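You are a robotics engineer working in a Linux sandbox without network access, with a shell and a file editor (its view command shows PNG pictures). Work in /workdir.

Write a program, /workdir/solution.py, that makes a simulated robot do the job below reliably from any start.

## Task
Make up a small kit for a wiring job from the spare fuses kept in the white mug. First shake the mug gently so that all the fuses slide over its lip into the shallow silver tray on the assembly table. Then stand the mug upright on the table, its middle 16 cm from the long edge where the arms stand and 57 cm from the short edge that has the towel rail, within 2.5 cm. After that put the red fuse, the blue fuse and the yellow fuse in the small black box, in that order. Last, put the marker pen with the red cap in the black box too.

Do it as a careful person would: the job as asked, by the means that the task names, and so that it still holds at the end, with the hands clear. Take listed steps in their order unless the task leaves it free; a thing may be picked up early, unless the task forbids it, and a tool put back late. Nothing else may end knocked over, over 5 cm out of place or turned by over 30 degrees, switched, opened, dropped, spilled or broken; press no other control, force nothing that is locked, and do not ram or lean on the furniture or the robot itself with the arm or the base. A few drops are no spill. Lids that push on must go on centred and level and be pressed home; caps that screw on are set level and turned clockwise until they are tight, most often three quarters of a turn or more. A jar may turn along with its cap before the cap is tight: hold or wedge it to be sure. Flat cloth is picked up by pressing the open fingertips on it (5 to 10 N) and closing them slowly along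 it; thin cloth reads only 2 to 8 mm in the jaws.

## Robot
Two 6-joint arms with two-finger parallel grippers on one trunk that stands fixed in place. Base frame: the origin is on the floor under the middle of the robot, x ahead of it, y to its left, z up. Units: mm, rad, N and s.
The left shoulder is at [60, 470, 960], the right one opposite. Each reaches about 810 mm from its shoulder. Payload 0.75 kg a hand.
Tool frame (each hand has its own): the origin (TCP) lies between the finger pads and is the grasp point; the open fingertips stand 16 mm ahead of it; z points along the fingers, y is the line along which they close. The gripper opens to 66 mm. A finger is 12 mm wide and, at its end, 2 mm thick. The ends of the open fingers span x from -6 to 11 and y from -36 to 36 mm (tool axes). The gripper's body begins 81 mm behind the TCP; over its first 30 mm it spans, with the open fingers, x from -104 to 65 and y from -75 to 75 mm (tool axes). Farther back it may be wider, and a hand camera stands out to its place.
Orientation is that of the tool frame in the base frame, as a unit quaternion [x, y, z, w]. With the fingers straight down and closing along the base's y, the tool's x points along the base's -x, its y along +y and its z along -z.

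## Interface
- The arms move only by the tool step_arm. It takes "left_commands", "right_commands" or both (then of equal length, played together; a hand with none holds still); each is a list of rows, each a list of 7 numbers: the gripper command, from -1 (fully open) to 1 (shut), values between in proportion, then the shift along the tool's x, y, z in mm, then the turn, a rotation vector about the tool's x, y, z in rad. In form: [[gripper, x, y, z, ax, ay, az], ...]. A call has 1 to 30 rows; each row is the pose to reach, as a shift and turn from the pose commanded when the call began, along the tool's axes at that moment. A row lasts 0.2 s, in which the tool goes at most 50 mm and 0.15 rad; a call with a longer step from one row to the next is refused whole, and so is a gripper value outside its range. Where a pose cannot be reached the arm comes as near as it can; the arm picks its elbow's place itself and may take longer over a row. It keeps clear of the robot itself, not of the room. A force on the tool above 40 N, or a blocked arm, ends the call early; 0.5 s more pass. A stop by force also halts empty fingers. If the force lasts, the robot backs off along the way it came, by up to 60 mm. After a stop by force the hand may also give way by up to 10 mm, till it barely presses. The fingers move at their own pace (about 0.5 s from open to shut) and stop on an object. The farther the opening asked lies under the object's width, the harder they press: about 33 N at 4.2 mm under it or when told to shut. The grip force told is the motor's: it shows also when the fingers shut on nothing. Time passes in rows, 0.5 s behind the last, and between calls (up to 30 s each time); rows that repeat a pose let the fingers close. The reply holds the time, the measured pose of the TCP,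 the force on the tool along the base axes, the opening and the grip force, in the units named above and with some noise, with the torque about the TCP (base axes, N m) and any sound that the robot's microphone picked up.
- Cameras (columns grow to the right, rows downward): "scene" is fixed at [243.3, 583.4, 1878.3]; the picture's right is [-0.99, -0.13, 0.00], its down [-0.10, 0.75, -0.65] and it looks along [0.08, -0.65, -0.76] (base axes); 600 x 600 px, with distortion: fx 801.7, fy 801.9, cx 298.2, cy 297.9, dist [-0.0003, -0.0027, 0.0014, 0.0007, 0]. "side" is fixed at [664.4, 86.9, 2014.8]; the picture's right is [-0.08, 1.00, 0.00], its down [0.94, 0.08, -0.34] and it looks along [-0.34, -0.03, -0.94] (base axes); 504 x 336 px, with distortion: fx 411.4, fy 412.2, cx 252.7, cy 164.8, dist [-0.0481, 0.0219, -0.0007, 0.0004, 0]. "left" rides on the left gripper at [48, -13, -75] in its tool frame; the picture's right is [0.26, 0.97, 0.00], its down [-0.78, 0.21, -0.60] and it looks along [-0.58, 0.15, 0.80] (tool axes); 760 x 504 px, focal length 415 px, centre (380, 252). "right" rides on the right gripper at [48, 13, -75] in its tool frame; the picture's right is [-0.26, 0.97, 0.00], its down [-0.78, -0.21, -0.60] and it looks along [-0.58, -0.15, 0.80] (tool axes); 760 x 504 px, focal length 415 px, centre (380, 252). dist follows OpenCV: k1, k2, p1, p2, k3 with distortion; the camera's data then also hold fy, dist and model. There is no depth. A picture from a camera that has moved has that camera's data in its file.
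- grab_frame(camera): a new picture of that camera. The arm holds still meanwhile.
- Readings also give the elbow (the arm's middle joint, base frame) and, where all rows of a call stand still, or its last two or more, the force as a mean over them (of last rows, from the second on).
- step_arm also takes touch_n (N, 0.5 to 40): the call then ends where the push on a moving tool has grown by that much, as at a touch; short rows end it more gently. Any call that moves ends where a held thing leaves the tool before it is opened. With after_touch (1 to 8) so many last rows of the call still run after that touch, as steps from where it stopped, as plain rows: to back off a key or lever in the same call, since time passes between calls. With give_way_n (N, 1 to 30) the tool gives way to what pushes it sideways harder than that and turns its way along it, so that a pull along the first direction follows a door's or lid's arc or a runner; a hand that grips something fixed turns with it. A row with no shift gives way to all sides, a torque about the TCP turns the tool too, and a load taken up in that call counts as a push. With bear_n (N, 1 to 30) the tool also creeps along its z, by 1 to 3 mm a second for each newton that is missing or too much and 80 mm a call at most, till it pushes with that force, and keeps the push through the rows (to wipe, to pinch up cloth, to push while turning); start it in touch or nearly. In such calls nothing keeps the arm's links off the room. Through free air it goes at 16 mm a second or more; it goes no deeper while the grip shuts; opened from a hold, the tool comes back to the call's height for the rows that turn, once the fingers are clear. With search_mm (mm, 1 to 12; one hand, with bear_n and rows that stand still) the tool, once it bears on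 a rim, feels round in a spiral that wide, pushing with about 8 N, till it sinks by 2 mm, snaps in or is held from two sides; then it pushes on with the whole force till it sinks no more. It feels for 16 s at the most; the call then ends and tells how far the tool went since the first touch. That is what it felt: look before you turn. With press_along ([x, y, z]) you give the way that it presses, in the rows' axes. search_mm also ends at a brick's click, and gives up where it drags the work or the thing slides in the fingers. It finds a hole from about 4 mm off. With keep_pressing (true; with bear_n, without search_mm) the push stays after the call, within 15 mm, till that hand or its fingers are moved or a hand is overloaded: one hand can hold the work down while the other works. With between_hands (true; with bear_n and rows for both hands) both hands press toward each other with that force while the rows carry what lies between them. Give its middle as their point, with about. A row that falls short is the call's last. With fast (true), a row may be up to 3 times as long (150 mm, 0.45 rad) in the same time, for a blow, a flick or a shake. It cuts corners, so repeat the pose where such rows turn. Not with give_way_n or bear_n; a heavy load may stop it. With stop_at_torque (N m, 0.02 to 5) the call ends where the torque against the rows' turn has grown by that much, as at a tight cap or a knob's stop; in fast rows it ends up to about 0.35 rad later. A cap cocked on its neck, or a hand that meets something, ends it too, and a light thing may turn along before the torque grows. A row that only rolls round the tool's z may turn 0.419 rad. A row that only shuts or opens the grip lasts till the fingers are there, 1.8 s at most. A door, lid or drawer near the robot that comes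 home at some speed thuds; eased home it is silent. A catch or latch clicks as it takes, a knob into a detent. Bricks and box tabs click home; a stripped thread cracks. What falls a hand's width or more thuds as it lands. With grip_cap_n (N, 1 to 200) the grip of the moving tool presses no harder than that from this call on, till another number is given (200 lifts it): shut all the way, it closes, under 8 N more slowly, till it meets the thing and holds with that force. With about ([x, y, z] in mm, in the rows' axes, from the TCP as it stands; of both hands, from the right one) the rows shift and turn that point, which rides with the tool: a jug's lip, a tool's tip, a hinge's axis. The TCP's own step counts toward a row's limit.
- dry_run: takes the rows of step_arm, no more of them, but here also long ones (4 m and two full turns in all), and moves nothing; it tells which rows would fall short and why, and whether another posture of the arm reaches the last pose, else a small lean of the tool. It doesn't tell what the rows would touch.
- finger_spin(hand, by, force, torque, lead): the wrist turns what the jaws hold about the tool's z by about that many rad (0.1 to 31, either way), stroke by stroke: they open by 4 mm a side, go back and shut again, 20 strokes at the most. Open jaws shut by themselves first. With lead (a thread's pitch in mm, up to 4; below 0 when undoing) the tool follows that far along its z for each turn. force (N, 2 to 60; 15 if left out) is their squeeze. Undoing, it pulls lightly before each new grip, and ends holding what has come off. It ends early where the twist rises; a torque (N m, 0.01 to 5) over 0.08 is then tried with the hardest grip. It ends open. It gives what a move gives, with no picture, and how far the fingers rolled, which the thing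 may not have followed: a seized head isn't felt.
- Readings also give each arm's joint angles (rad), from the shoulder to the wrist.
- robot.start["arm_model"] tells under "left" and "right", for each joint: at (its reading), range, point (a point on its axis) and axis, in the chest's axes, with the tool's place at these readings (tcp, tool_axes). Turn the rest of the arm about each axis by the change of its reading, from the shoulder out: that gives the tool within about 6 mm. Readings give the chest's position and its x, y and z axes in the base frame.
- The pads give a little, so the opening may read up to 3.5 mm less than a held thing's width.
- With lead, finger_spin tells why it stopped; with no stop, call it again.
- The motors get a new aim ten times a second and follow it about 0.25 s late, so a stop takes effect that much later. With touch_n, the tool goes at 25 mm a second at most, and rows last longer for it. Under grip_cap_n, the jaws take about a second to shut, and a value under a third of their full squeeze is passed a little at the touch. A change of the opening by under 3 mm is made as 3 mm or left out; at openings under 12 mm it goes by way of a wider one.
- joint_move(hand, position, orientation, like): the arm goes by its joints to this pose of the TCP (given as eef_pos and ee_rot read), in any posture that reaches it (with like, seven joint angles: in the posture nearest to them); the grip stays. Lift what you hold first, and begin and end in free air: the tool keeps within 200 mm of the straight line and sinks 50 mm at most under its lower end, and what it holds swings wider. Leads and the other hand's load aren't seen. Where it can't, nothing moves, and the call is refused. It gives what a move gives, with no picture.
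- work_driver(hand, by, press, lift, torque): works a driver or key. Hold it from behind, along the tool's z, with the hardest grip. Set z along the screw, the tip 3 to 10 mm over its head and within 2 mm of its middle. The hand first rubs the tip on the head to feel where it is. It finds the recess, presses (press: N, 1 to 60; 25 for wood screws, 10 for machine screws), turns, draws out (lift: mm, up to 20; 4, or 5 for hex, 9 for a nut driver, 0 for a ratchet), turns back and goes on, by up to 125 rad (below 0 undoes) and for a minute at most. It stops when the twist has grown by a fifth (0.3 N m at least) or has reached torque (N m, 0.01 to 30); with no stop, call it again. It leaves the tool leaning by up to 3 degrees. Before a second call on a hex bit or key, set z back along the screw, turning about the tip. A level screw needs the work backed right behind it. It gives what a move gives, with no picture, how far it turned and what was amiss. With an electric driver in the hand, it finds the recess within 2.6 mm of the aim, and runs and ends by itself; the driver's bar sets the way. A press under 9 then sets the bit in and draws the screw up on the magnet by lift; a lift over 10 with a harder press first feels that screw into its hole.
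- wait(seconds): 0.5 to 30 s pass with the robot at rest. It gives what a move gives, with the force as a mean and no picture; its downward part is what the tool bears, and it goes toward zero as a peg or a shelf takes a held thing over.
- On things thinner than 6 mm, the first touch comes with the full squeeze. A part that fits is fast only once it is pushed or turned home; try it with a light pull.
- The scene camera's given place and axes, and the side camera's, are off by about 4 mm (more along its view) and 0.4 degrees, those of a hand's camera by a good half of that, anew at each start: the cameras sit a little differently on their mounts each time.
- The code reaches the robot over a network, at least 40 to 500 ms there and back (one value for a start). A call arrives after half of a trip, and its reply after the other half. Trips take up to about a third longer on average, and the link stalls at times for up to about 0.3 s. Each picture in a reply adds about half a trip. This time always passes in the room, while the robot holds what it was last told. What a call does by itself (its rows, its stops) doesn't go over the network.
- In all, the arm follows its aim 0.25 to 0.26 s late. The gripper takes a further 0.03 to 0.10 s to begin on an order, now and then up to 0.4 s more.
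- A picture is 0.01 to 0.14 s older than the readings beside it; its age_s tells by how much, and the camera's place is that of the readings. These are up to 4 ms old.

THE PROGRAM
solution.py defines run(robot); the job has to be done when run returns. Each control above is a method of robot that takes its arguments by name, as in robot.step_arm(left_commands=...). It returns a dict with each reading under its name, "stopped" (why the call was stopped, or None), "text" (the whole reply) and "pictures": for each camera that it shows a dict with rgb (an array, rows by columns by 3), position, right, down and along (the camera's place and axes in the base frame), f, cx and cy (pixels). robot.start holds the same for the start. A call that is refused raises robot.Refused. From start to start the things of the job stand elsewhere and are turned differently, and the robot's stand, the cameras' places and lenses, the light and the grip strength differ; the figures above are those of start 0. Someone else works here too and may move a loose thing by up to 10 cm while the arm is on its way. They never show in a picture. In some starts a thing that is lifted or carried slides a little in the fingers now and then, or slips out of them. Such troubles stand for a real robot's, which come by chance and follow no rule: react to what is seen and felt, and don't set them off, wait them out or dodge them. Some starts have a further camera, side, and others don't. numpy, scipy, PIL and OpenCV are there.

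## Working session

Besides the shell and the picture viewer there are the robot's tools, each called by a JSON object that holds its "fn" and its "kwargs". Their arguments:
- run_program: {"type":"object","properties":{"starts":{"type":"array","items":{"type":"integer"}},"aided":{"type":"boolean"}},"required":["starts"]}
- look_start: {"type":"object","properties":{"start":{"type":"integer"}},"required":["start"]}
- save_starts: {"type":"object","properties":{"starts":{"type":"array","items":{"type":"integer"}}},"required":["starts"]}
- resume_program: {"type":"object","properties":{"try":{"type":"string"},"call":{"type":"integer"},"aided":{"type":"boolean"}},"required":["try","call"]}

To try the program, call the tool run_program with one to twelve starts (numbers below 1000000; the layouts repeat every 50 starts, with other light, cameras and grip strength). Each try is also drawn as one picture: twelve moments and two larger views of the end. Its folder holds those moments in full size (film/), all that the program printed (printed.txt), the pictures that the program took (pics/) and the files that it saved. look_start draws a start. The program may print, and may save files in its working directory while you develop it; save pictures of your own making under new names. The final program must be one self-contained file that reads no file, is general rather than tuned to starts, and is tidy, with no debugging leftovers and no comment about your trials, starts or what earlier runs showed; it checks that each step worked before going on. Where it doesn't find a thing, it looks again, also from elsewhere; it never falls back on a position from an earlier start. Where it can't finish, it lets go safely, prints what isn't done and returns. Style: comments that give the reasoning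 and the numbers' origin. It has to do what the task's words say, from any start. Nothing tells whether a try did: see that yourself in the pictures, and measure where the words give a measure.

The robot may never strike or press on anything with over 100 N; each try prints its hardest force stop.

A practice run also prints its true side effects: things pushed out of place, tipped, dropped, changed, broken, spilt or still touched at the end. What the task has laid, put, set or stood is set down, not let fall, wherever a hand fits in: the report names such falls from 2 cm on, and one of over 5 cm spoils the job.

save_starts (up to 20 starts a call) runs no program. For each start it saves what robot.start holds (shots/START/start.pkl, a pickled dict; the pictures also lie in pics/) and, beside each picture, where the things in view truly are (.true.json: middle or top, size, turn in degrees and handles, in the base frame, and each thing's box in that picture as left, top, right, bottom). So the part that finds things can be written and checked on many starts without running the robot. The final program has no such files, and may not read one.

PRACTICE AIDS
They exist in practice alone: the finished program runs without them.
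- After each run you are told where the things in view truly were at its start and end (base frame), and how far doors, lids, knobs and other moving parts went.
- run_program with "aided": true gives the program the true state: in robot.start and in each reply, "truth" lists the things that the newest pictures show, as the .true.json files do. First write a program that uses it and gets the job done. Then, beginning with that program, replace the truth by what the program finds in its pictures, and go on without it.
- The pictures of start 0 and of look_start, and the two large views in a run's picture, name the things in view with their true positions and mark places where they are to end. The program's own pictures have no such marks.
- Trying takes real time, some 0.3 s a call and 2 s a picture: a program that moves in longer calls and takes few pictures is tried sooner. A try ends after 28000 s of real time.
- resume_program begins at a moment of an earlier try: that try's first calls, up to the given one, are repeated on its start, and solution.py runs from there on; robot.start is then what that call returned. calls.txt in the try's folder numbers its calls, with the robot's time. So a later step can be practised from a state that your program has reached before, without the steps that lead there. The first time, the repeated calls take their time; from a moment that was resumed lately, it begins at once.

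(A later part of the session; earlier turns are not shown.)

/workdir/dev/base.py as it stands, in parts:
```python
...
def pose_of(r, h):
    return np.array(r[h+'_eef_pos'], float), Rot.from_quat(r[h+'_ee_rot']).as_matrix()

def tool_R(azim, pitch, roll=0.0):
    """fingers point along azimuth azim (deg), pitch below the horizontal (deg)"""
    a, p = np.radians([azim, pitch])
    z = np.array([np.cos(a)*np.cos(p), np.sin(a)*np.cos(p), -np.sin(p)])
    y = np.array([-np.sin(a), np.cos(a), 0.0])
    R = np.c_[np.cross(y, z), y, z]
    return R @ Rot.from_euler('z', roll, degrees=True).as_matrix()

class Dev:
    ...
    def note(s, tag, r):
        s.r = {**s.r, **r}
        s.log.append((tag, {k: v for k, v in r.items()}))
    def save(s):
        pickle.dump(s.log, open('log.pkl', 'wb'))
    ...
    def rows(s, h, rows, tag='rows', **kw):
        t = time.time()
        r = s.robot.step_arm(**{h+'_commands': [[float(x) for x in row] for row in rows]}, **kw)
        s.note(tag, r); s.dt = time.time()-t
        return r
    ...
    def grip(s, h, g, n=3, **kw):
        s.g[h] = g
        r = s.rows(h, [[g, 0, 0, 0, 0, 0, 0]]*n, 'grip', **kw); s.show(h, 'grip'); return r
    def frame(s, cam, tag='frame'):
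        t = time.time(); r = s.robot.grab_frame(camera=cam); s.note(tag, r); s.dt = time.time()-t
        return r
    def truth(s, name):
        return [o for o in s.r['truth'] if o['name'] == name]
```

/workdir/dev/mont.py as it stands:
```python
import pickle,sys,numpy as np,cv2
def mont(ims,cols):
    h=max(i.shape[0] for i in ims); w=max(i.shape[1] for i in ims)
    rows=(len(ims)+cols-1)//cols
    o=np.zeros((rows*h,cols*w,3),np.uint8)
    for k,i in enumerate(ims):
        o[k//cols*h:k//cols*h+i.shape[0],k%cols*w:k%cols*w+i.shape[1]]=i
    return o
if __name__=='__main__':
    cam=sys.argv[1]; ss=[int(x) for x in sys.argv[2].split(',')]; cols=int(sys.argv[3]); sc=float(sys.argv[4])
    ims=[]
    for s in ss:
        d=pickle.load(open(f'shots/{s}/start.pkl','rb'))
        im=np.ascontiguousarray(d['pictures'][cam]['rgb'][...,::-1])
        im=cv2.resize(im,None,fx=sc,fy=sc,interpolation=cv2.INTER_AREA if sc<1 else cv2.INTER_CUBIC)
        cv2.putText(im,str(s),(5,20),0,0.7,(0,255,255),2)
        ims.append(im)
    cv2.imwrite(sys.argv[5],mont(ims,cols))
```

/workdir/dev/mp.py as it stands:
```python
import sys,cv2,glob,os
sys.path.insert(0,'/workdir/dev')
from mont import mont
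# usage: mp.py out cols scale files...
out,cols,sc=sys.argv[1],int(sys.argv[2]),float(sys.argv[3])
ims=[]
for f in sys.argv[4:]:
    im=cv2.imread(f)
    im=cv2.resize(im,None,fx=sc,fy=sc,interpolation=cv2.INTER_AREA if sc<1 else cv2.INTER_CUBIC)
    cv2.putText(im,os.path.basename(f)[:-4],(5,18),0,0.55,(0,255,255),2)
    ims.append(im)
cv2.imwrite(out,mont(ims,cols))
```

View /workdir/v/a.png

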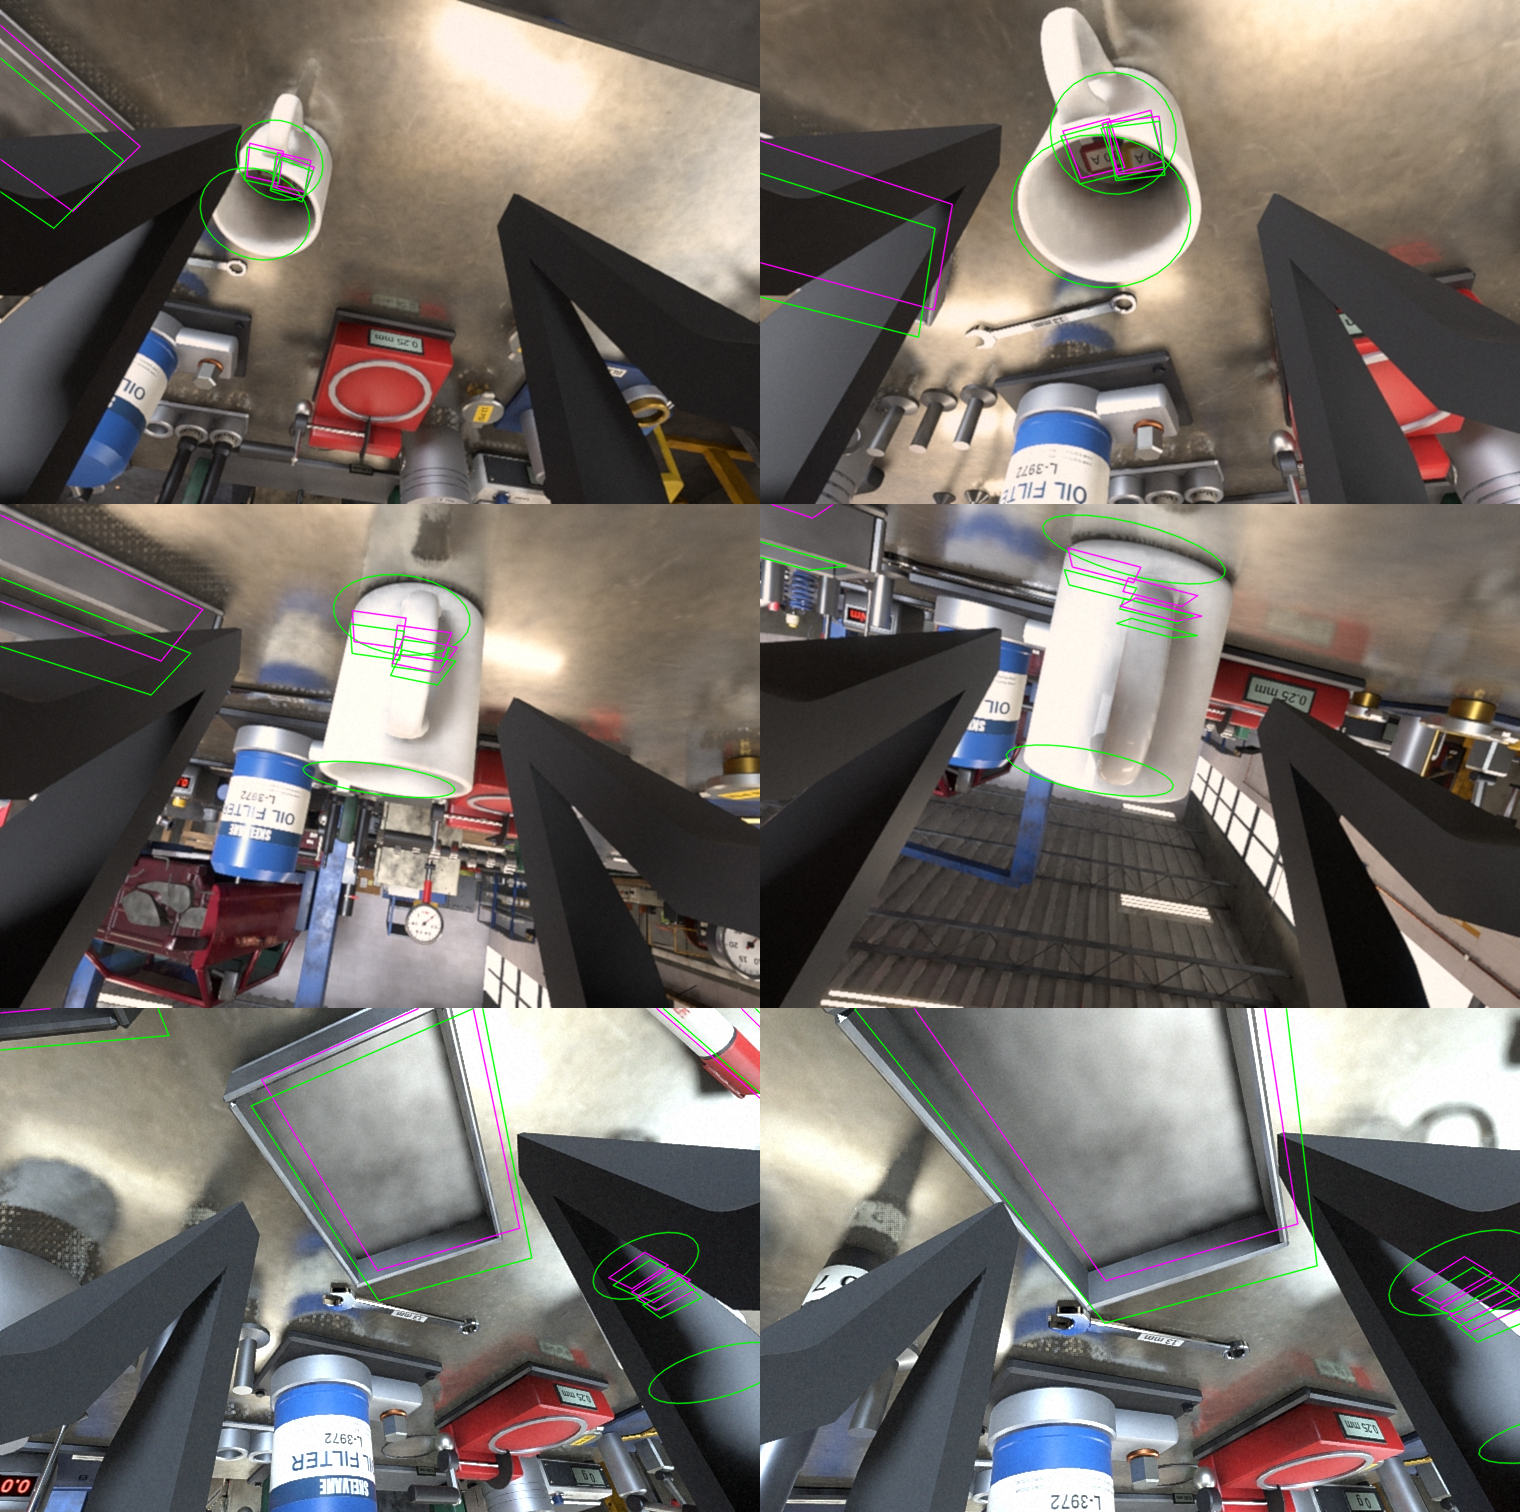

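```bash
cd /workdir; cat >> dev/base.py <<'E'

def ik(h, p, R):
    """both wrist solutions, elbow up"""
    s = -1 if h == 'left' else 1
    S = np.array([60, -470*s, 960.])
    w = np.array(p)-200*R[:, 2]-S
    psi = np.arctan2(w[1], w[0]); r = np.hypot(w[0], w[1]); D = np.hypot(r, w[2])
    if D > 605: return []
    a = np.arctan2(r, w[2])
    up = a-np.arccos((305.9**2+D*D-300**2)/(2*305.9*D)); fore = a+np.arccos((300**2+D*D-305.9**2)/(2*300*D))
    q1 = up-0.197
    W = (Rot.from_euler('ZY', [psi, fore]).as_matrix()).T@R
    out = []
    for sg in (1, -1):
        q5 = sg*np.arccos(np.clip(W[2, 2], -1, 1))
        q4 = np.arctan2(sg*W[1, 2], sg*W[0, 2]); q6 = np.arctan2(sg*W[2, 1], -sg*W[2, 0])
        out.append(np.array([s*psi, q1, 0, fore-q1, s*q4, q5, s*q6]))
    return out

class Dev2(Dev):
    """tracks the commanded pose"""
    def __init__(s, robot):
        super().__init__(robot)
        s.cmd = {h: pose_of(s.r, h) for h in ('left', 'right')}
    def path(s, h, poses, tag='path', hold=1, **kw):
        poses = list(poses)+[poses[-1]]*hold
        while poses:
            part, poses = poses[:30], poses[30:]
            p0, R0 = s.cmd[h]
            r = s.rows(h, [[s.g[h], *(R0.T@(p-p0)), *Rot.from_matrix(R0.T@R).as_rotvec()] for p, R in part], tag, **kw)
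            s.cmd[h] = part[-1]
            if r['stopped']:
                s.cmd[h] = pose_of(s.r, h); break
        s.rep(h, tag); return r
    def rep(s, h, tag):
        p1, Rr = pose_of(s.r, h); r = s.r
        print(f"{tag:8s} t {r['clock']:6.1f} cmd", s.cmd[h][0], 'err', p1-s.cmd[h][0], np.degrees(Rot.from_matrix(Rr@s.cmd[h][1].T).as_rotvec()), 'F', np.array(r[h+'_contact_force']), 'w', r[h+'_width'], r[h+'_grasp_force'], r['stopped'] or '', [l for l in r['text'].split('\n') if 'sound' in l or 'hear' in l])
    def to(s, h, p, R=None, step=35, turn=0.12, **kw):
        p = np.array(p, float); p0, R0 = s.cmd[h]
        R = R0 if R is None else R
        w = Rot.from_matrix(R0.T@R).as_rotvec()
        n = int(max(1, np.ceil(np.linalg.norm(p-p0)/step), np.ceil(np.linalg.norm(w)/turn)))
        return s.path(h, [(p0+(p-p0)*k/n, R0@Rot.from_rotvec(w*k/n).as_matrix()) for k in range(1, n+1)], **kw)
    def by(s, h, d, **kw):
        return s.to(h, s.cmd[h][0]+d, **kw)
    def wait(s, h, t):
        s.note('wait', s.robot.wait(seconds=t)); s.rep(h, 'wait')
    def jm(s, h, p, R, k=0):
        q = ik(h, p, R)[k]
        r = s.robot.joint_move(hand=h, position=[float(x) for x in p], orientation=[float(x) for x in Rot.from_matrix(R).as_quat()], like=[float(x) for x in q])
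        s.note('jm', r); s.cmd[h] = (np.array(p, float), R); s.rep(h, 'jm'); print('    ', q, np.array(r[h+'_joint angles']))
E
cat > dev/e2.py <<'E'
def run(robot):
    d = Dev2(robot)
    mug = np.array(d.truth('mug')[0]['centre']) + [19, 0, 0]
    try:
        h = 'right'
        d.to(h, [400, -520, 1000], tool_R(0, 85))
        for t in (0.5, 0.5, 1, 2, 4): d.wait(h, t)
        for ax in range(3):
            for sg in (1, 1, 1, 1, -1, -1, -1, -1):
                d.by(h, np.eye(3)[ax]*3*sg, tag=f'{ax} {sg}')
        for ax in range(3):
            for sg in (1, -1, -1, 1):
                d.by(h, np.eye(3)[ax]*20*sg, step=5, tag=f'slow {ax} {sg}'); d.wait(h, 1)
        d.to(h, [400, -520, 965], step=5)
        for k in range(14): d.by(h, [0, 0, -4], step=2, tag='down')
        d.wait(h, 1); d.wait(h, 2); d.frame(h)
        d.to(h, [400, -520, 950], step=5); d.wait(h, 1)
        r = d.rows(h, [[-1, 0, 0, 0, 0, 0, 0]]*10, bear_n=3); print(r['text']); d.rep(h, 'bear')
        r = d.rows(h, [[-1, 0, 0, 0, 0, 0, 0]]*10, bear_n=3); d.rep(h, 'bear')
        d.wait(h, 1)
        d.by(h, [0, 0, 60]); d.wait(h, 1)
        h = 'left'
        d.to(h, [mug[0]-100, mug[1]+150, 1150], tool_R(-30, 90))
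        d.to(h, [mug[0]-40, mug[1]+80, 1010], tool_R(-90, 65)); d.frame(h)
        d.to(h, [mug[0]-50, mug[1]+60, 990], tool_R(-90, 65)); d.frame(h)
        d.to(h, [mug[0]-70, mug[1]+50, 1060], tool_R(-90, 90)); d.frame(h)
        d.to(h, [mug[0], mug[1], 1070], tool_R(-45, 90)); d.frame(h)
        d.to(h, [mug[0]+30, mug[1]-30, 1070], tool_R(-45, 105)); d.frame(h)
    finally:
        d.save()
E
cat dev/base.py dev/e2.py > solution.py
```

```text
(no output)
```

{"fn": "run_program", "kwargs": {"starts": [3], "aided": true}}

```text
start 3: the program ran to its end; ended at 141 s after 90 calls; force stops 1, the hardest at 46 N; side effects: none; picture: runs/006_start3/film.png
truly, at the start (base frame, mm): mug middle [412.0, 130.0, 967.0], turned -180.0 degrees; parts tray middle [441.0, -88.0, 935.0], turned -128.0 degrees; assembly table top [682.0, -223.0, 920.0], turned -90.0 degrees; fuse middle [432.0, 118.0, 931.0], turned -90.0 degrees; parts tray middle [397.0, -306.0, 947.0], turned -56.0 degrees; fuse middle [432.0, 143.0, 936.0], turned -90.0 degrees; fuse middle [432.0, 145.0, 943.0], turned -98.0 degrees; marker pen middle [300.0, 9.0, 929.0], turned 91.0 degrees; sponge middle [585.0, -400.0, 936.0]; spanner middle [575.0, 20.0, 923.0], turned -86.0 degrees; fuel injector middle [575.0, -170.0, 995.0], turned -90.0 degrees; radiator cap middle [570.0, 435.0, 935.0], turned -10.0 degrees
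truly, at the end (base frame, mm): mug middle [412.0, 130.0, 967.0], turned -180.0 degrees; parts tray middle [441.0, -88.0, 935.0], turned -128.0 degrees; assembly table top [682.0, -223.0, 920.0], turned -90.0 degrees; fuse middle [432.0, 118.0, 931.0], turned -90.0 degrees; parts tray middle [397.0, -306.0, 947.0], turned -56.0 degrees; fuse middle [432.0, 143.0, 936.0], turned -90.0 degrees; fuse middle [432.0, 145.0, 943.0], turned -98.0 degrees; marker pen middle [300.0, 9.0, 929.0], turned 91.0 degrees; sponge middle [585.0, -400.0, 936.0]; spanner middle [575.0, 20.0, 923.0], turned -86.0 degrees; test port plug middle [700.0, 75.0, 973.0], turned -90.0 degrees; fitted oil filter middle [700.0, -10.0, 1028.0], turned -90.0 degrees; fuel injector middle [575.0, -170.0, 995.0], turned -90.0 degrees; ring filer crank middle [762.0, 193.0, 995.0], turned to 0.0 degrees (shut 0.0, open 360.0); tappet middle [665.0, -100.0, 947.0], turned -90.0 degrees; piston middle [670.0, -280.0, 972.0], turned -70.0 degrees
truly, parts that move: cap tester pump handle turns from 0 (shut) to 35 (open) degrees: -0 at the start, -0 to -0 on the way, -0 at the end; ring filer crank turns from 0 (shut) to 360 (open) degrees: 0 at the start, 0 to 0 on the way, 0 at the end
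-520.4  928.9] err [ 0.5 -0.4  7.9] [-0.11 -0.57 -0.23] F [-2.9  1.6 17.4] w 65.6 0.1  []
path     t  115.0 cmd [ 400. -520.  950.] err [-1.5  0.4 -8.4] [0.21 1.49 0.7 ] F [  0.7   1.5 -10. ] w 66.0 0.1  []
wait     t  116.8 cmd [ 400. -520.  950.] err [-0.9  0.4 -7.6] [0.09 1.38 0.69] F [ 2.4  0.5 -8.1] w 66.0 0.1  []
clock: 119.6
left_eef_pos: [301.3, 187.5, 1197.4]
left_ee_rot: [-0.001, 1.0, 0.005, -0.003]
left_contact_force: [0.0, 0.3, -0.4]
left_mean force: [0.06, -0.08, -0.08]
left_torque: [-0.03, -0.02, -0.01]
left_width: 66.0
left_grasp_force: 0.2
left_joint angles: [0.866, 0.195, 0.0, 0.834, -0.003, 2.122, 0.864]
left_elbow: [135.8, 381.0, 1242.9]
right_eef_pos: [403.0, -520.5, 940.7]
right_ee_rot: [0.008, 0.998, -0.005, 0.06]
right_contact_force: [6.7, 0.4, 5.0]
right_mean force: [6.86, -0.65, 0.83]
right_torque: [0.0, 0.32, 0.01]
right_width: 66.0
right_grasp_force: 0.1
right_joint angles: [-0.15, -0.035, 0.0, 2.028, 0.009, 1.03, -0.14]
right_elbow: [108.0, -477.1, 1262.0]
right joints allow a turn about the tool's z of: [3.142, -2.793]
chest position: [-0.0, -0.0, 959.9]
chest axes: [[1.0, 0.0, 0.0], [0.0, 1.0, 0.0], [0.0, 0.0, 1.0]]
stops so far: 1, the hardest at 46 N
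bear     t  119.6 cmd [ 400. -520.  950.] err [ 3.  -0.5 -9.3] [-0.16 -0.11  0.68] F [6.7 0.4 5. ] w 66.0 0.1  []
bear     t  122.4 cmd [ 400. -520.  950.] err [  4.2  -0.9 -12.8] [-0.27 -0.68  0.56] F [ 2.1 -0.4 10.9] w 66.0 0.0  []
wait     t  124.1 cmd [ 400. -520.  950.] err [  4.2  -0.9 -12.9] [-0.27 -0.79  0.56] F [ 2.1  0.1 12.5] w 66.0 0.0  []
path     t  125.5 cmd [ 400. -520. 1010.] err [  4.5  -0.3 -30.3] [0.22 1.49 0.58] F [  0.6  -1.5 -10.4] w 66.0 0.1  []
wait     t  127.3 cmd [ 400. -520. 1010.] err [  4.8  -0.3 -29.3] [0.21 1.38 0.58] F [ 1.  -0.7 -9.1] w 66.0 0.0  []
path     t  129.3 cmd [ 331.  280. 1150.] err [ 1.2 -2.5 -4. ] [ 0.57  0.8  -0.02] F [ 12.8 -10.2  10.7] w 66.0 0.1  []
path     t  132.3 cmd [ 391.  210. 1010.] err [-0.5  0.9  5. ] [-0.48 -0.7  -0.18] F [ 1.8 -0.7  6.3] w 66.0 0.1  []
path     t  133.9 cmd [381. 190. 990.] err [0.3 1.3 5.4] [-0.4  -0.78 -0.16] F [ 2.1 -0.6  6.8] w 66.0 0.0  []
path     t  136.2 cmd [ 361.  180. 1060.] err [0.1 1.4 1.5] [-0.41 -0.24  0.16] F [-11.1  12.1  -8.7] w 66.0 0.0  []
path     t  138.9 cmd [ 431.  130. 1070.] err [-3.3  1.2  1.7] [-0.15 -0.06 -0.54] F [-21.2  19.2 -15. ] w 66.0 0.1  []
path     t  140.4 cmd [ 461.  100. 1070.] err [-26.2  25.4  -0.3] [-8.41 -8.29 -0.06] F [-10.    8.6  -4.1] w 66.0 0.0  []
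```

```bash
cd /workdir; cat $(ls -d runs/* | tail -1)/printed.txt | cut -c1-220
```

```text
path     t    2.1 cmd [ 400. -520. 1000.] err [-0.5  1.1  3.9] [-0.34 -0.39 -0.01] F [1.3 0.7 6.3] w 66.0 0.2  []
wait     t    3.4 cmd [ 400. -520. 1000.] err [-0.6  1.   3.5] [-0.34 -0.27 -0.01] F [0.4 0.9 6.9] w 66.0 0.0  []
wait     t    4.7 cmd [ 400. -520. 1000.] err [-0.8  1.   3.1] [-0.34 -0.27 -0.01] F [0.3 1.2 5.3] w 66.0 0.1  []
wait     t    6.4 cmd [ 400. -520. 1000.] err [-0.9  1.   2.6] [-0.23 -0.16 -0.01] F [-1.2  1.9  5.1] w 66.0 0.1  []
wait     t    9.2 cmd [ 400. -520. 1000.] err [-1.3  0.8  2.1] [-0.23 -0.16 -0.01] F [-0.7  0.9  3.8] w 66.0 0.1  []
wait     t   14.0 cmd [ 400. -520. 1000.] err [-1.4  0.7  1.3] [-0.22 -0.04 -0.12] F [-1.1  1.5  3.2] w 66.0 0.1  []
0 1      t   15.2 cmd [ 403. -520. 1000.] err [-4.1  0.8 -0.8] [-0.11  0.19 -0.12] F [-11.    1.7  -2.6] w 66.0 0.1  []
0 1      t   16.3 cmd [ 406. -520. 1000.] err [-2.9  0.7 -0.5] [-0.11  0.19 -0.  ] F [-13.6   0.   -6. ] w 66.0 0.2  []
0 1      t   17.5 cmd [ 409. -520. 1000.] err [-2.4  0.2 -1.1] [-0.11  0.19 -0.  ] F [-13.1   1.   -4.8] w 66.0 0.0  []
0 1      t   18.7 cmd [ 412. -520. 1000.] err [-2.2  0.1 -0.6] [-0.11  0.07 -0.  ] F [-10.7   1.   -3.9] w 66.0 0.1  []
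0 -1     t   19.9 cmd [ 409. -520. 1000.] err [ 0.9  0.1 -0.6] [-0.11  0.07 -0.  ] F [0.1 0.8 1.6] w 66.0 0.1  []
0 -1     t   21.1 cmd [ 406. -520. 1000.] err [ 2.1  0.3 -2.2] [-0.11  0.41 -0.  ] F [10.7 -1.5  2.7] w 66.0 0.1  []
0 -1     t   22.3 cmd [ 403. -520. 1000.] err [ 3.  -0.2 -4.9] [-0.    0.87 -0.  ] F [12.3 -1.   2. ] w 66.0 0.0  []
0 -1     t   23.5 cmd [ 400. -520. 1000.] err [ 3.2  0.2 -5.3] [-0.    0.99 -0.  ] F [15.4 -1.5  1.4] w 66.0 0.0  []
1 1      t   24.7 cmd [ 400. -517. 1000.] err [ 2.3 -1.4 -5.6] [-0.   1.1 -0. ] F [14.9 -3.4  1.8] w 66.0 0.1  []
1 1      t   25.9 cmd [ 400. -514. 1000.] err [ 2.  -0.8 -5.9] [0.11 1.1  0.01] F [15.2 -3.3  1.3] w 66.0 0.1  []
1 1      t   27.1 cmd [ 400. -511. 1000.] err [ 1.9 -1.6 -6.2] [0.11 1.22 0.12] F [15.1 -2.6  2.3] w 66.0 0.0  []
1 1      t   28.4 cmd [ 400. -508. 1000.] err [ 2.  -1.2 -6.3] [0.11 1.22 0.01] F [14.  -2.5  2.9] w 66.0 0.0  []
1 -1     t   29.5 cmd [ 400. -511. 1000.] err [ 1.6  0.8 -6.4] [0.11 1.22 0.01] F [13.2 -0.6  0.7] w 66.0 0.1  []
1 -1     t   30.7 cmd [ 400. -514. 1000.] err [ 1.   1.1 -6.2] [0.11 1.22 0.01] F [11.1 -0.6  1.3] w 66.0 0.1  []
1 -1     t   31.9 cmd [ 400. -517. 1000.] err [ 0.6  0.8 -6.4] [-0.    1.22 -0.  ] F [ 8.8 -0.6 -1.5] w 66.0 0.0  []
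1 -1     t   33.0 cmd [ 400. -520. 1000.] err [-0.1  0.8 -6.1] [-0.    1.22 -0.  ] F [ 2.6  0.2 -4.1] w 66.0 0.0  []
2 1      t   34.2 cmd [ 400. -520. 1003.] err [-1.   0.6 -8.8] [0.11 1.45 0.  ] F [-1.8  1.8 -7.8] w 66.0 0.0  []
2 1      t   35.4 cmd [ 400. -520. 1006.] err [-0.4  0.1 -8.1] [0.11 1.45 0.  ] F [-0.8  0.3 -8.5] w 66.0 0.1  []
2 1      t   36.7 cmd [ 400. -520. 1009.] err [-0.2  0.1 -8.9] [0.11 1.45 0.  ] F [-0.8 -1.  -9. ] w 66.0 0.1  []
2 1      t   37.9 cmd [ 400. -520. 1012.] err [ -0.3   0.1 -10. ] [0.11 1.68 0.  ] F [-1.   1.9 -9.3] w 66.0 0.0  []
2 -1     t   39.1 cmd [ 400. -520. 1009.] err [ 0.2 -0.2 -6.7] [0.11 1.45 0.  ] F [ 7.2 -0.7 -0.3] w 66.0 0.0  []
2 -1     t   40.2 cmd [ 400. -520. 1006.] err [ 2.  -0.2 -3.7] [-0.    0.87 -0.  ] F [11.9 -1.6  3.8] w 66.0 0.1  []
2 -1     t   41.5 cmd [ 400. -520. 1003.] err [ 1.4 -0.2 -3. ] [-0.    0.87 -0.  ] F [12.5  0.5  4.5] w 66.0 0.1  []
2 -1     t   42.6 cmd [ 400. -520. 1000.] err [ 1.4 -0.5 -2.1] [-0.    0.76 -0.  ] F [11.3 -1.   4.9] w 66.0 0.0  []
slow 0 1 t   44.4 cmd [ 420. -520. 1000.] err [-2.3 -1.1  1.2] [-0.11  0.07 -0.  ] F [-13.    1.7  -5.3] w 66.0 0.1  []
wait     t   46.2 cmd [ 420. -520. 1000.] err [-1.9 -1.   1.4] [-0.11  0.07 -0.  ] F [-10.6   1.5  -3. ] w 66.0 0.0  []
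slow 0 -1 t   48.0 cmd [ 400. -520. 1000.] err [ 1.9  1.1 -7. ] [0.11 1.33 0.01] F [15.6 -1.3  3.6] w 66.0 0.0  []
wait     t   49.8 cmd [ 400. -520. 1000.] err [ 1.5  0.9 -6.7] [0.11 1.22 0.01] F [13.3 -1.1  0.6] w 66.0 0.1  []
slow 0 -1 t   51.6 cmd [ 380. -520. 1000.] err [ 2.8  0.8 -4.8] [-0.   1.1 -0. ] F [14.8 -2.1  3. ] w 66.0 0.1  []
wait     t   53.4 cmd [ 380. -520. 1000.] err [ 2.5  0.8 -4.9] [-0.   1.1 -0. ] F [13.6 -0.5  1.4] w 66.0 0.1  []
slow 0 1 t   55.2 cmd [ 400. -520. 1000.] err [-2.5 -1.   1.1] [-0.12  0.07  0.11] F [-12.7   1.2  -5.3] w 66.0 0.1  []
wait     t   57.0 cmd [ 400. -520. 1000.] err [-2.1 -0.9  1.4] [-0.12  0.07  0.11] F [-10.8  -0.2  -4.2] w 66.0 0.0  []
slow 1 1 t   58.8 cmd [ 400. -500. 1000.] err [ 0.4 -1.3  1.2] [-0.    0.07 -0.  ] F [ 1.4 -0.7  0.6] w 66.0 0.1  []
wait     t   60.6 cmd [ 400. -500. 1000.] err [ 0.3 -1.1  1. ] [-0.    0.07  0.11] F [ 2.2 -0.6  1.7] w 66.0 0.0  []
slow 1 -1 t   62.4 cmd [ 400. -520. 1000.] err [-1.9  1.5  1. ] [-0.23  0.07 -0.01] F [-7.5  2.3 -2.6] w 66.0 0.0  []
wait     t   64.2 cmd [ 400. -520. 1000.] err [-1.7  1.4  1.2] [-0.23  0.07 -0.01] F [-6.5  1.9 -1.9] w 66.0 0.1  []
slow 1 -1 t   66.0 cmd [ 400. -540. 1000.] err [-2.8  1.7 -0.9] [-0.11  0.41 -0.  ] F [-13.1   4.7  -4.4] w 66.0 0.1  []
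wait     t   67.8 cmd [ 400. -540. 1000.] err [-2.3  1.5 -0.5] [-0.11  0.3  -0.  ] F [-10.9   3.3  -2.9] w 66.0 0.1  []
slow 1 1 t   69.6 cmd [ 400. -520. 1000.] err [ 0.8 -1.  -0.6] [0.11 0.3  0.  ] F [ 2.4 -1.5  0.2] w 66.0 0.1  []
wait     t   71.4 cmd [ 400. -520. 1000.] err [ 0.8 -0.9 -0.7] [0.11 0.3  0.12] F [ 1.3 -2.   0.8] w 66.0 0.0  []
slow 2 1 t   73.2 cmd [ 400. -520. 1020.] err [-0.5 -0.6 -8.9] [0.22 1.33 0.12] F [-2.4  0.1 -8.5] w 66.0 0.1  []
wait     t   75.1 cmd [ 400. -520. 1020.] err [ 0.  -0.6 -8.1] [0.22 1.22 0.12] F [ 0.5 -0.1 -7.1] w 66.0 0.0  []
slow 2 -1 t   76.9 cmd [ 400. -520. 1000.] err [ 0.3  0.  -0.1] [0.11 0.41 0.  ] F [ 7.8 -0.6  4.9] w 66.0 0.0  []
wait     t   78.7 cmd [ 400. -520. 1000.] err [ 0.1  0.  -0.4] [0.11 0.41 0.  ] F [ 7.5 -1.1  4.4] w 66.0 0.1  []
slow 2 -1 t   80.5 cmd [ 400. -520.  980.] err [ 0.2 -0.2  4.8] [-0.11 -0.39 -0.  ] F [ 1.9 -0.7  7.2] w 66.0 0.1  []
wait     t   82.3 cmd [ 400. -520.  980.] err [-0.1 -0.1  4.3] [-0.11 -0.27 -0.  ] F [ 0.  -0.8  5.7] w 66.0 0.0  []
slow 2 1 t   84.1 cmd [ 400. -520. 1000.] err [-1.7  0.5 -6.3] [0.11 0.99 0.01] F [-6.2  0.5 -7. ] w 66.0 0.1  []
wait     t   85.8 cmd [ 400. -520. 1000.] err [-1.3  0.7 -5.8] [0.11 0.87 0.12] F [-4.  -0.7 -5.7] w 66.0 0.0  []
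path     t   88.2 cmd [ 400. -520.  965.] err [ 1.1 -0.1  3.8] [-0.11 -0.39 -0.  ] F [ 1.8 -1.3  6.7] w 66.0 0.1  []
down     t   89.6 cmd [ 400. -520.  961.] err [1.1 0.  3.4] [-0.11 -0.5  -0.  ] F [ 1.6 -1.1  7.2] w 66.0 0.1  []
down     t   91.1 cmd [ 400. -520.  957.] err [0.1 0.4 3.9] [-0.11 -0.27 -0.  ] F [ 1.7 -0.9  6.4] w 66.0 0.1  []
down     t   92.6 cmd [ 400. -520.  953.] err [1.1 0.2 4.6] [-0.11 -0.39 -0.  ] F [ 1.5 -0.9  5.9] w 66.0 0.1  []
down     t   94.1 cmd [ 400. -520.  949.] err [1.6 0.1 3.9] [-0.11 -0.39 -0.  ] F [ 1.5 -0.4  7.7] w 66.0 0.1  []
down     t   95.5 cmd [ 400. -520.  945.] err [1.8 0.  4. ] [-0.11 -0.39 -0.  ] F [ 1.9 -0.7  7.1] w 66.0 0.1  []
down     t   96.8 cmd [ 400. -520.  941.] err [1.7 0.  3.9] [-0.23 -0.39 -0.01] F [ 1.4 -1.3  7.4] w 66.0 0.1  []
down     t   98.3 cmd [ 400. -520.  937.] err [1.3 0.  4.2] [-0.23 -0.39 -0.01] F [ 1.6 -0.3  6.9] w 66.0 0.1  []
down     t   99.6 cmd [ 400. -520.  933.] err [ 1.8 -0.2  4.6] [-0.23 -0.5  -0.01] F [ 1.  -1.4  9. ] w 66.0 0.1  []
down     t  101.0 cmd [ 400. -520.  929.] err [ 2.3 -0.5  8.2] [-0.32 -0.73 -0.47] F [ 1.6 -0.7 20.5] w 65.6 0.0  []
down     t  102.4 cmd [ 400. -520.  925.] err [ 2.5 -0.5 11.8] [-0.31 -0.84 -0.7 ] F [-1.9  0.3 27. ] w 65.6 0.0  []
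down     t  103.8 cmd [ 400. -520.  921.] err [ 2.6 -0.6 15.6] [-0.43 -1.54 -0.71] F [-2.5  2.  33.2] w 65.3 0.1  []
down     t  105.2 cmd [ 402.7 -520.4  936.9] err [0. 0. 0.] [0. 0. 0.] F [1.1 0.2 5.3] w 65.6 0.0 stopped in row 3 (right hand): the force on the tool passed its limit at 46 N (the readings are from after the stop); the 
down     t  106.5 cmd [ 402.7 -520.4  932.9] err [ 0.3 -0.1  3.9] [-0.12 -0.23 -0.01] F [-1.1  1.4 11.8] w 65.6 0.0  []
down     t  108.0 cmd [ 402.7 -520.4  928.9] err [ 0.6 -0.3  7.9] [-0.11 -0.46 -0.23] F [-2.1  1.3 19.9] w 65.6 0.1  []
wait     t  109.7 cmd [ 402.7 -520.4  928.9] err [ 0.6 -0.4  7.9] [-0.11 -0.46 -0.23] F [-2.  1. 19.] w 65.6 0.0  []
wait     t  112.6 cmd [ 402.7 -520.4  928.9] err [ 0.5 -0.4  7.9] [-0.11 -0.57 -0.23] F [-2.9  1.6 17.4] w 65.6 0.1  []
path     t  115.0 cmd [ 400. -520.  950.] err [-1.5  0.4 -8.4] [0.21 1.49 0.7 ] F [  0.7   1.5 -10. ] w 66.0 0.1  []
wait     t  116.8 cmd [ 400. -520.  950.] err [-0.9  0.4 -7.6] [0.09 1.38 0.69] F [ 2.4  0.5 -8.1] w 66.0 0.1  []
clock: 119.6
left_eef_pos: [301.3, 187.5, 1197.4]
left_ee_rot: [-0.001, 1.0, 0.005, -0.003]
left_contact_force: [0.0, 0.3, -0.4]
left_mean force: [0.06, -0.08, -0.08]
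left_torque: [-0.03, -0.02, -0.01]
left_width: 66.0
left_grasp_force: 0.2
left_joint angles: [0.866, 0.195, 0.0, 0.834, -0.003, 2.122, 0.864]
left_elbow: [135.8, 381.0, 1242.9]
right_eef_pos: [403.0, -520.5, 940.7]
right_ee_rot: [0.008, 0.998, -0.005, 0.06]
right_contact_force: [6.7, 0.4, 5.0]
right_mean force: [6.86, -0.65, 0.83]
right_torque: [0.0, 0.32, 0.01]
right_width: 66.0
right_grasp_force: 0.1
right_joint angles: [-0.15, -0.035, 0.0, 2.028, 0.009, 1.03, -0.14]
right_elbow: [108.0, -477.1, 1262.0]
right joints allow a turn about the tool's z of: [3.142, -2.793]
chest position: [-0.0, -0.0, 959.9]
chest axes: [[1.0, 0.0, 0.0], [0.0, 1.0, 0.0], [0.0, 0.0, 1.0]]
stops so far: 1, the hardest at 46 N
bear     t  119.6 cmd [ 400. -520.  950.] err [ 3.  -0.5 -9.3] [-0.16 -0.11  0.68] F [6.7 0.4 5. ] w 66.0 0.1  []
bear     t  122.4 cmd [ 400. -520.  950.] err [  4.2  -0.9 -12.8] [-0.27 -0.68  0.56] F [ 2.1 -0.4 10.9] w 66.0 0.0  []
wait     t  124.1 cmd [ 400. -520.  950.] err [  4.2  -0.9 -12.9] [-0.27 -0.79  0.56] F [ 2.1  0.1 12.5] w 66.0 0.0  []
path     t  125.5 cmd [ 400. -520. 1010.] err [  4.5  -0.3 -30.3] [0.22 1.49 0.58] F [  0.6  -1.5 -10.4] w 66.0 0.1  []
wait     t  127.3 cmd [ 400. -520. 1010.] err [  4.8  -0.3 -29.3] [0.21 1.38 0.58] F [ 1.  -0.7 -9.1] w 66.0 0.0  []
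path     t  129.3 cmd [ 331.  280. 1150.] err [ 1.2 -2.5 -4. ] [ 0.57  0.8  -0.02] F [ 12.8 -10.2  10.7] w 66.0 0.1  []
path     t  132.3 cmd [ 391.  210. 1010.] err [-0.5  0.9  5. ] [-0.48 -0.7  -0.18] F [ 1.8 -0.7  6.3] w 66.0 0.1  []
path     t  133.9 cmd [381. 190. 990.] err [0.3 1.3 5.4] [-0.4  -0.78 -0.16] F [ 2.1 -0.6  6.8] w 66.0 0.0  []
path     t  136.2 cmd [ 361.  180. 1060.] err [0.1 1.4 1.5] [-0.41 -0.24  0.16] F [-11.1  12.1  -8.7] w 66.0 0.0  []
path     t  138.9 cmd [ 431.  130. 1070.] err [-3.3  1.2  1.7] [-0.15 -0.06 -0.54] F [-21.2  19.2 -15. ] w 66.0 0.1  []
path     t  140.4 cmd [ 461.  100. 1070.] err [-26.2  25.4  -0.3] [-8.41 -8.29 -0.06] F [-10.    8.6  -4.1] w 66.0 0.0  []
```

```bash
cd /workdir; P=runs/006_start3/pics; ls $P/*left.png; python3 dev/mp.py v/a.png 2 1 $(ls $P/*left.png | tail -5) $(ls $P/*right.png | tail -1)
```

```text
runs/006_start3/pics/000_left.png
runs/006_start3/pics/103_left.png
runs/006_start3/pics/105_left.png
runs/006_start3/pics/108_left.png
runs/006_start3/pics/110_left.png
runs/006_start3/pics/112_left.png
```

View /workdir/v/a.png

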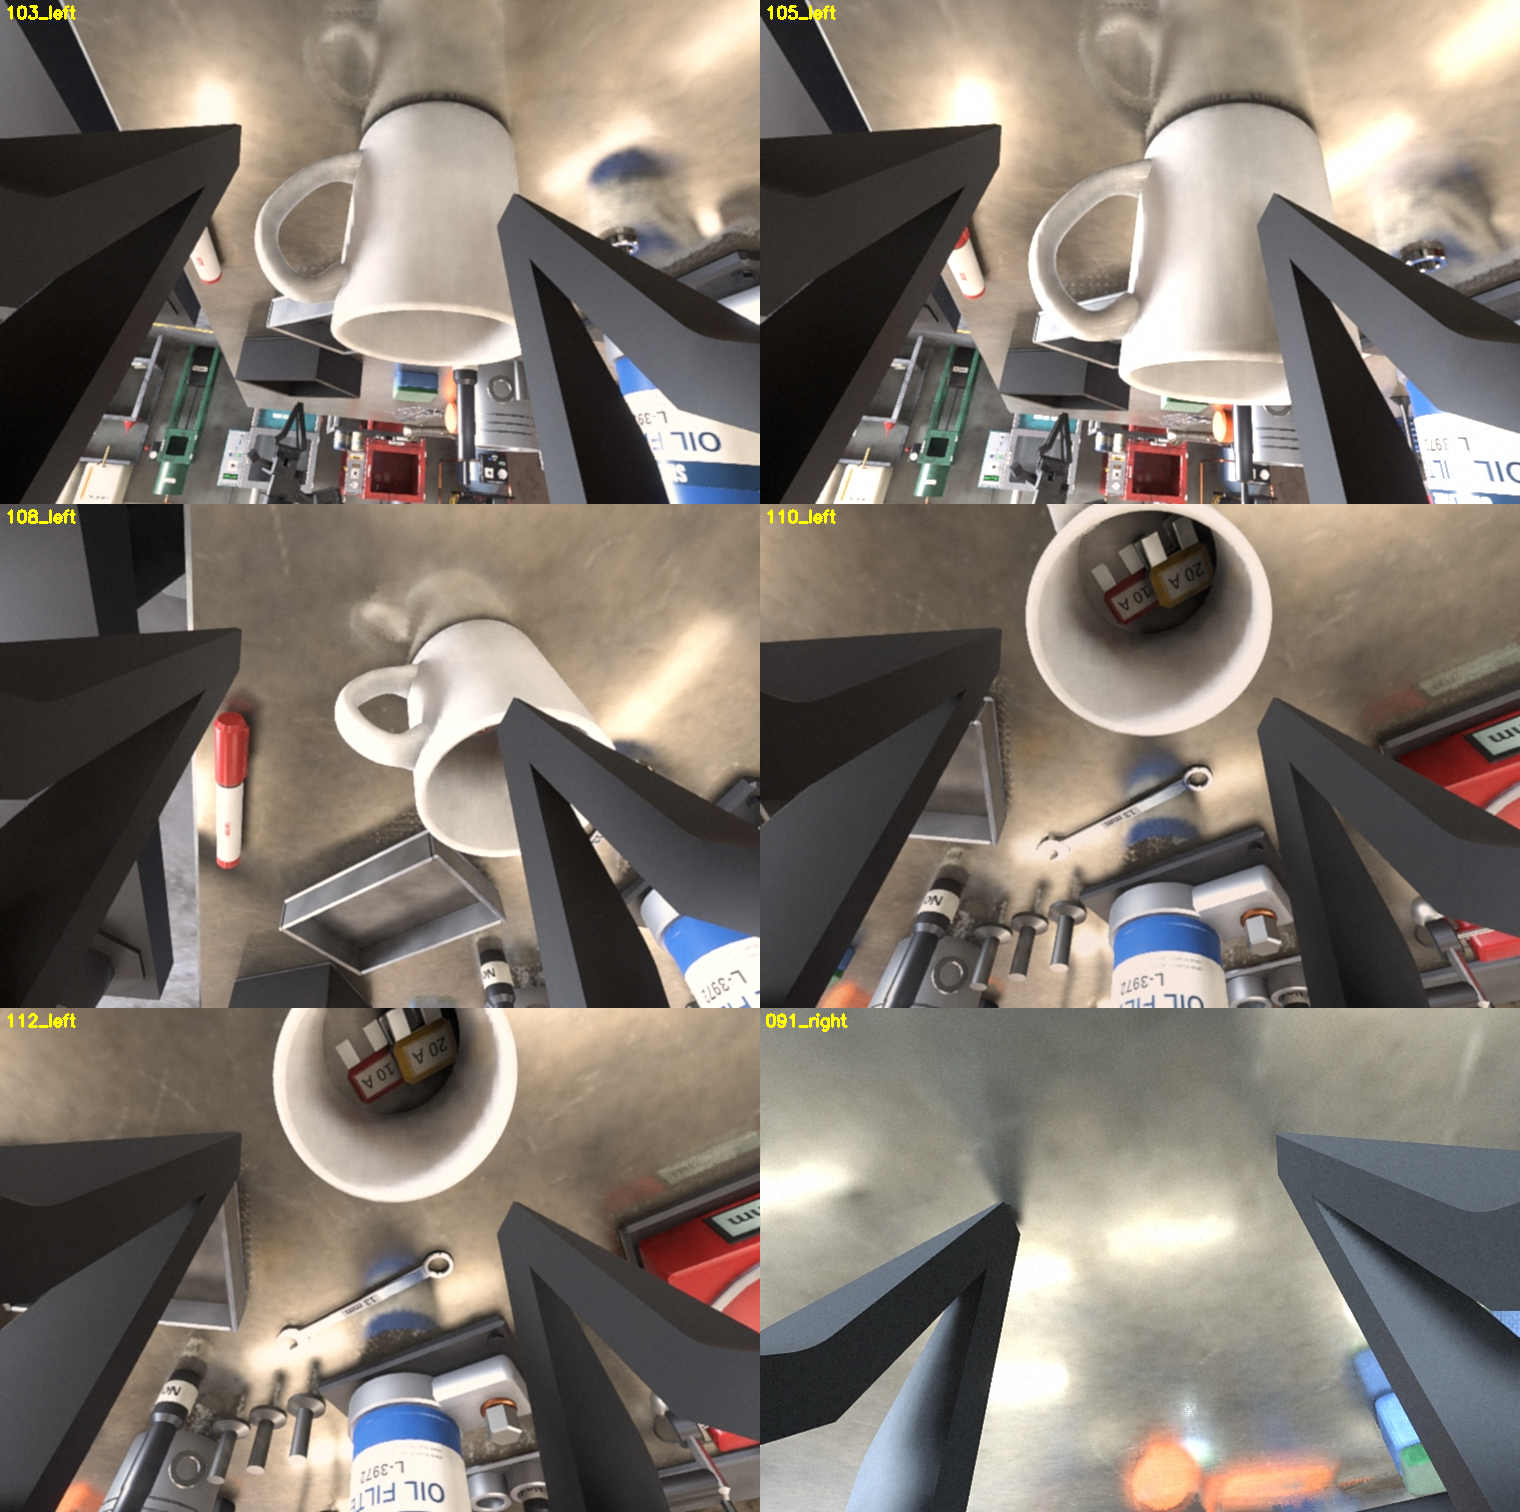

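```bash
cd /workdir; cat > dev/e3.py <<'E'
def tr(d, cam='scene'):
    d.frame(cam)
    for o in d.r['truth']:
        if o['name'] in ('mug', 'fuse'): print('      ', o['name'], o['centre'], o['yaw'], o['tilt'], o['foot_top_z'])
def run(robot):
    d = Dev2(robot)
    h = 'left'
    try:
        for phi, rg, zg in ((20, 61, 76), (25, 66, 58), (45, 62, 36)):
            d.frame('scene')
            m = d.truth('mug')[0]; yaw = np.radians(m['yaw']); hd = np.array([np.cos(yaw), np.sin(yaw), 0])
            base = np.array(m['centre'])-19*hd; base[2] = 920
            R = tool_R(m['yaw']+180, phi); p = base+hd*rg+[0, 0, zg]
            d.to(h, p-70*R[:, 2]+[0, 0, 20], R)
            d.to(h, p-45*R[:, 2], R, step=10); d.frame(h)
            d.to(h, p, R, step=8)
            d.by(h, p-pose_of(d.r, h)[0]); d.frame(h)
            d.grip(h, 1.0, 5); tr(d); d.frame(h)
            d.by(h, [0, 0, 45], step=5); d.wait(h, 1); tr(d); d.frame(h)
            d.wait(h, 5); tr(d)
            for k in range(3):
                d.by(h, [0, 0, 12], step=12, hold=0); d.by(h, [0, 0, -12], step=12, hold=0)
            tr(d)
            d.by(h, [0, 0, -45], step=4); tr(d)
            d.grip(h, -1.0, 5); tr(d)
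            d.by(h, -60*R[:, 2], step=10)
    finally:
        d.save()
E
cat dev/base.py dev/e3.py > solution.py; cat > dev/last.sh <<'E'
ls -d /workdir/runs/*/ | sort -t/ -k4 -n | tail -${1:-1}
E
chmod +x dev/last.sh
```

```text
(no output)
```

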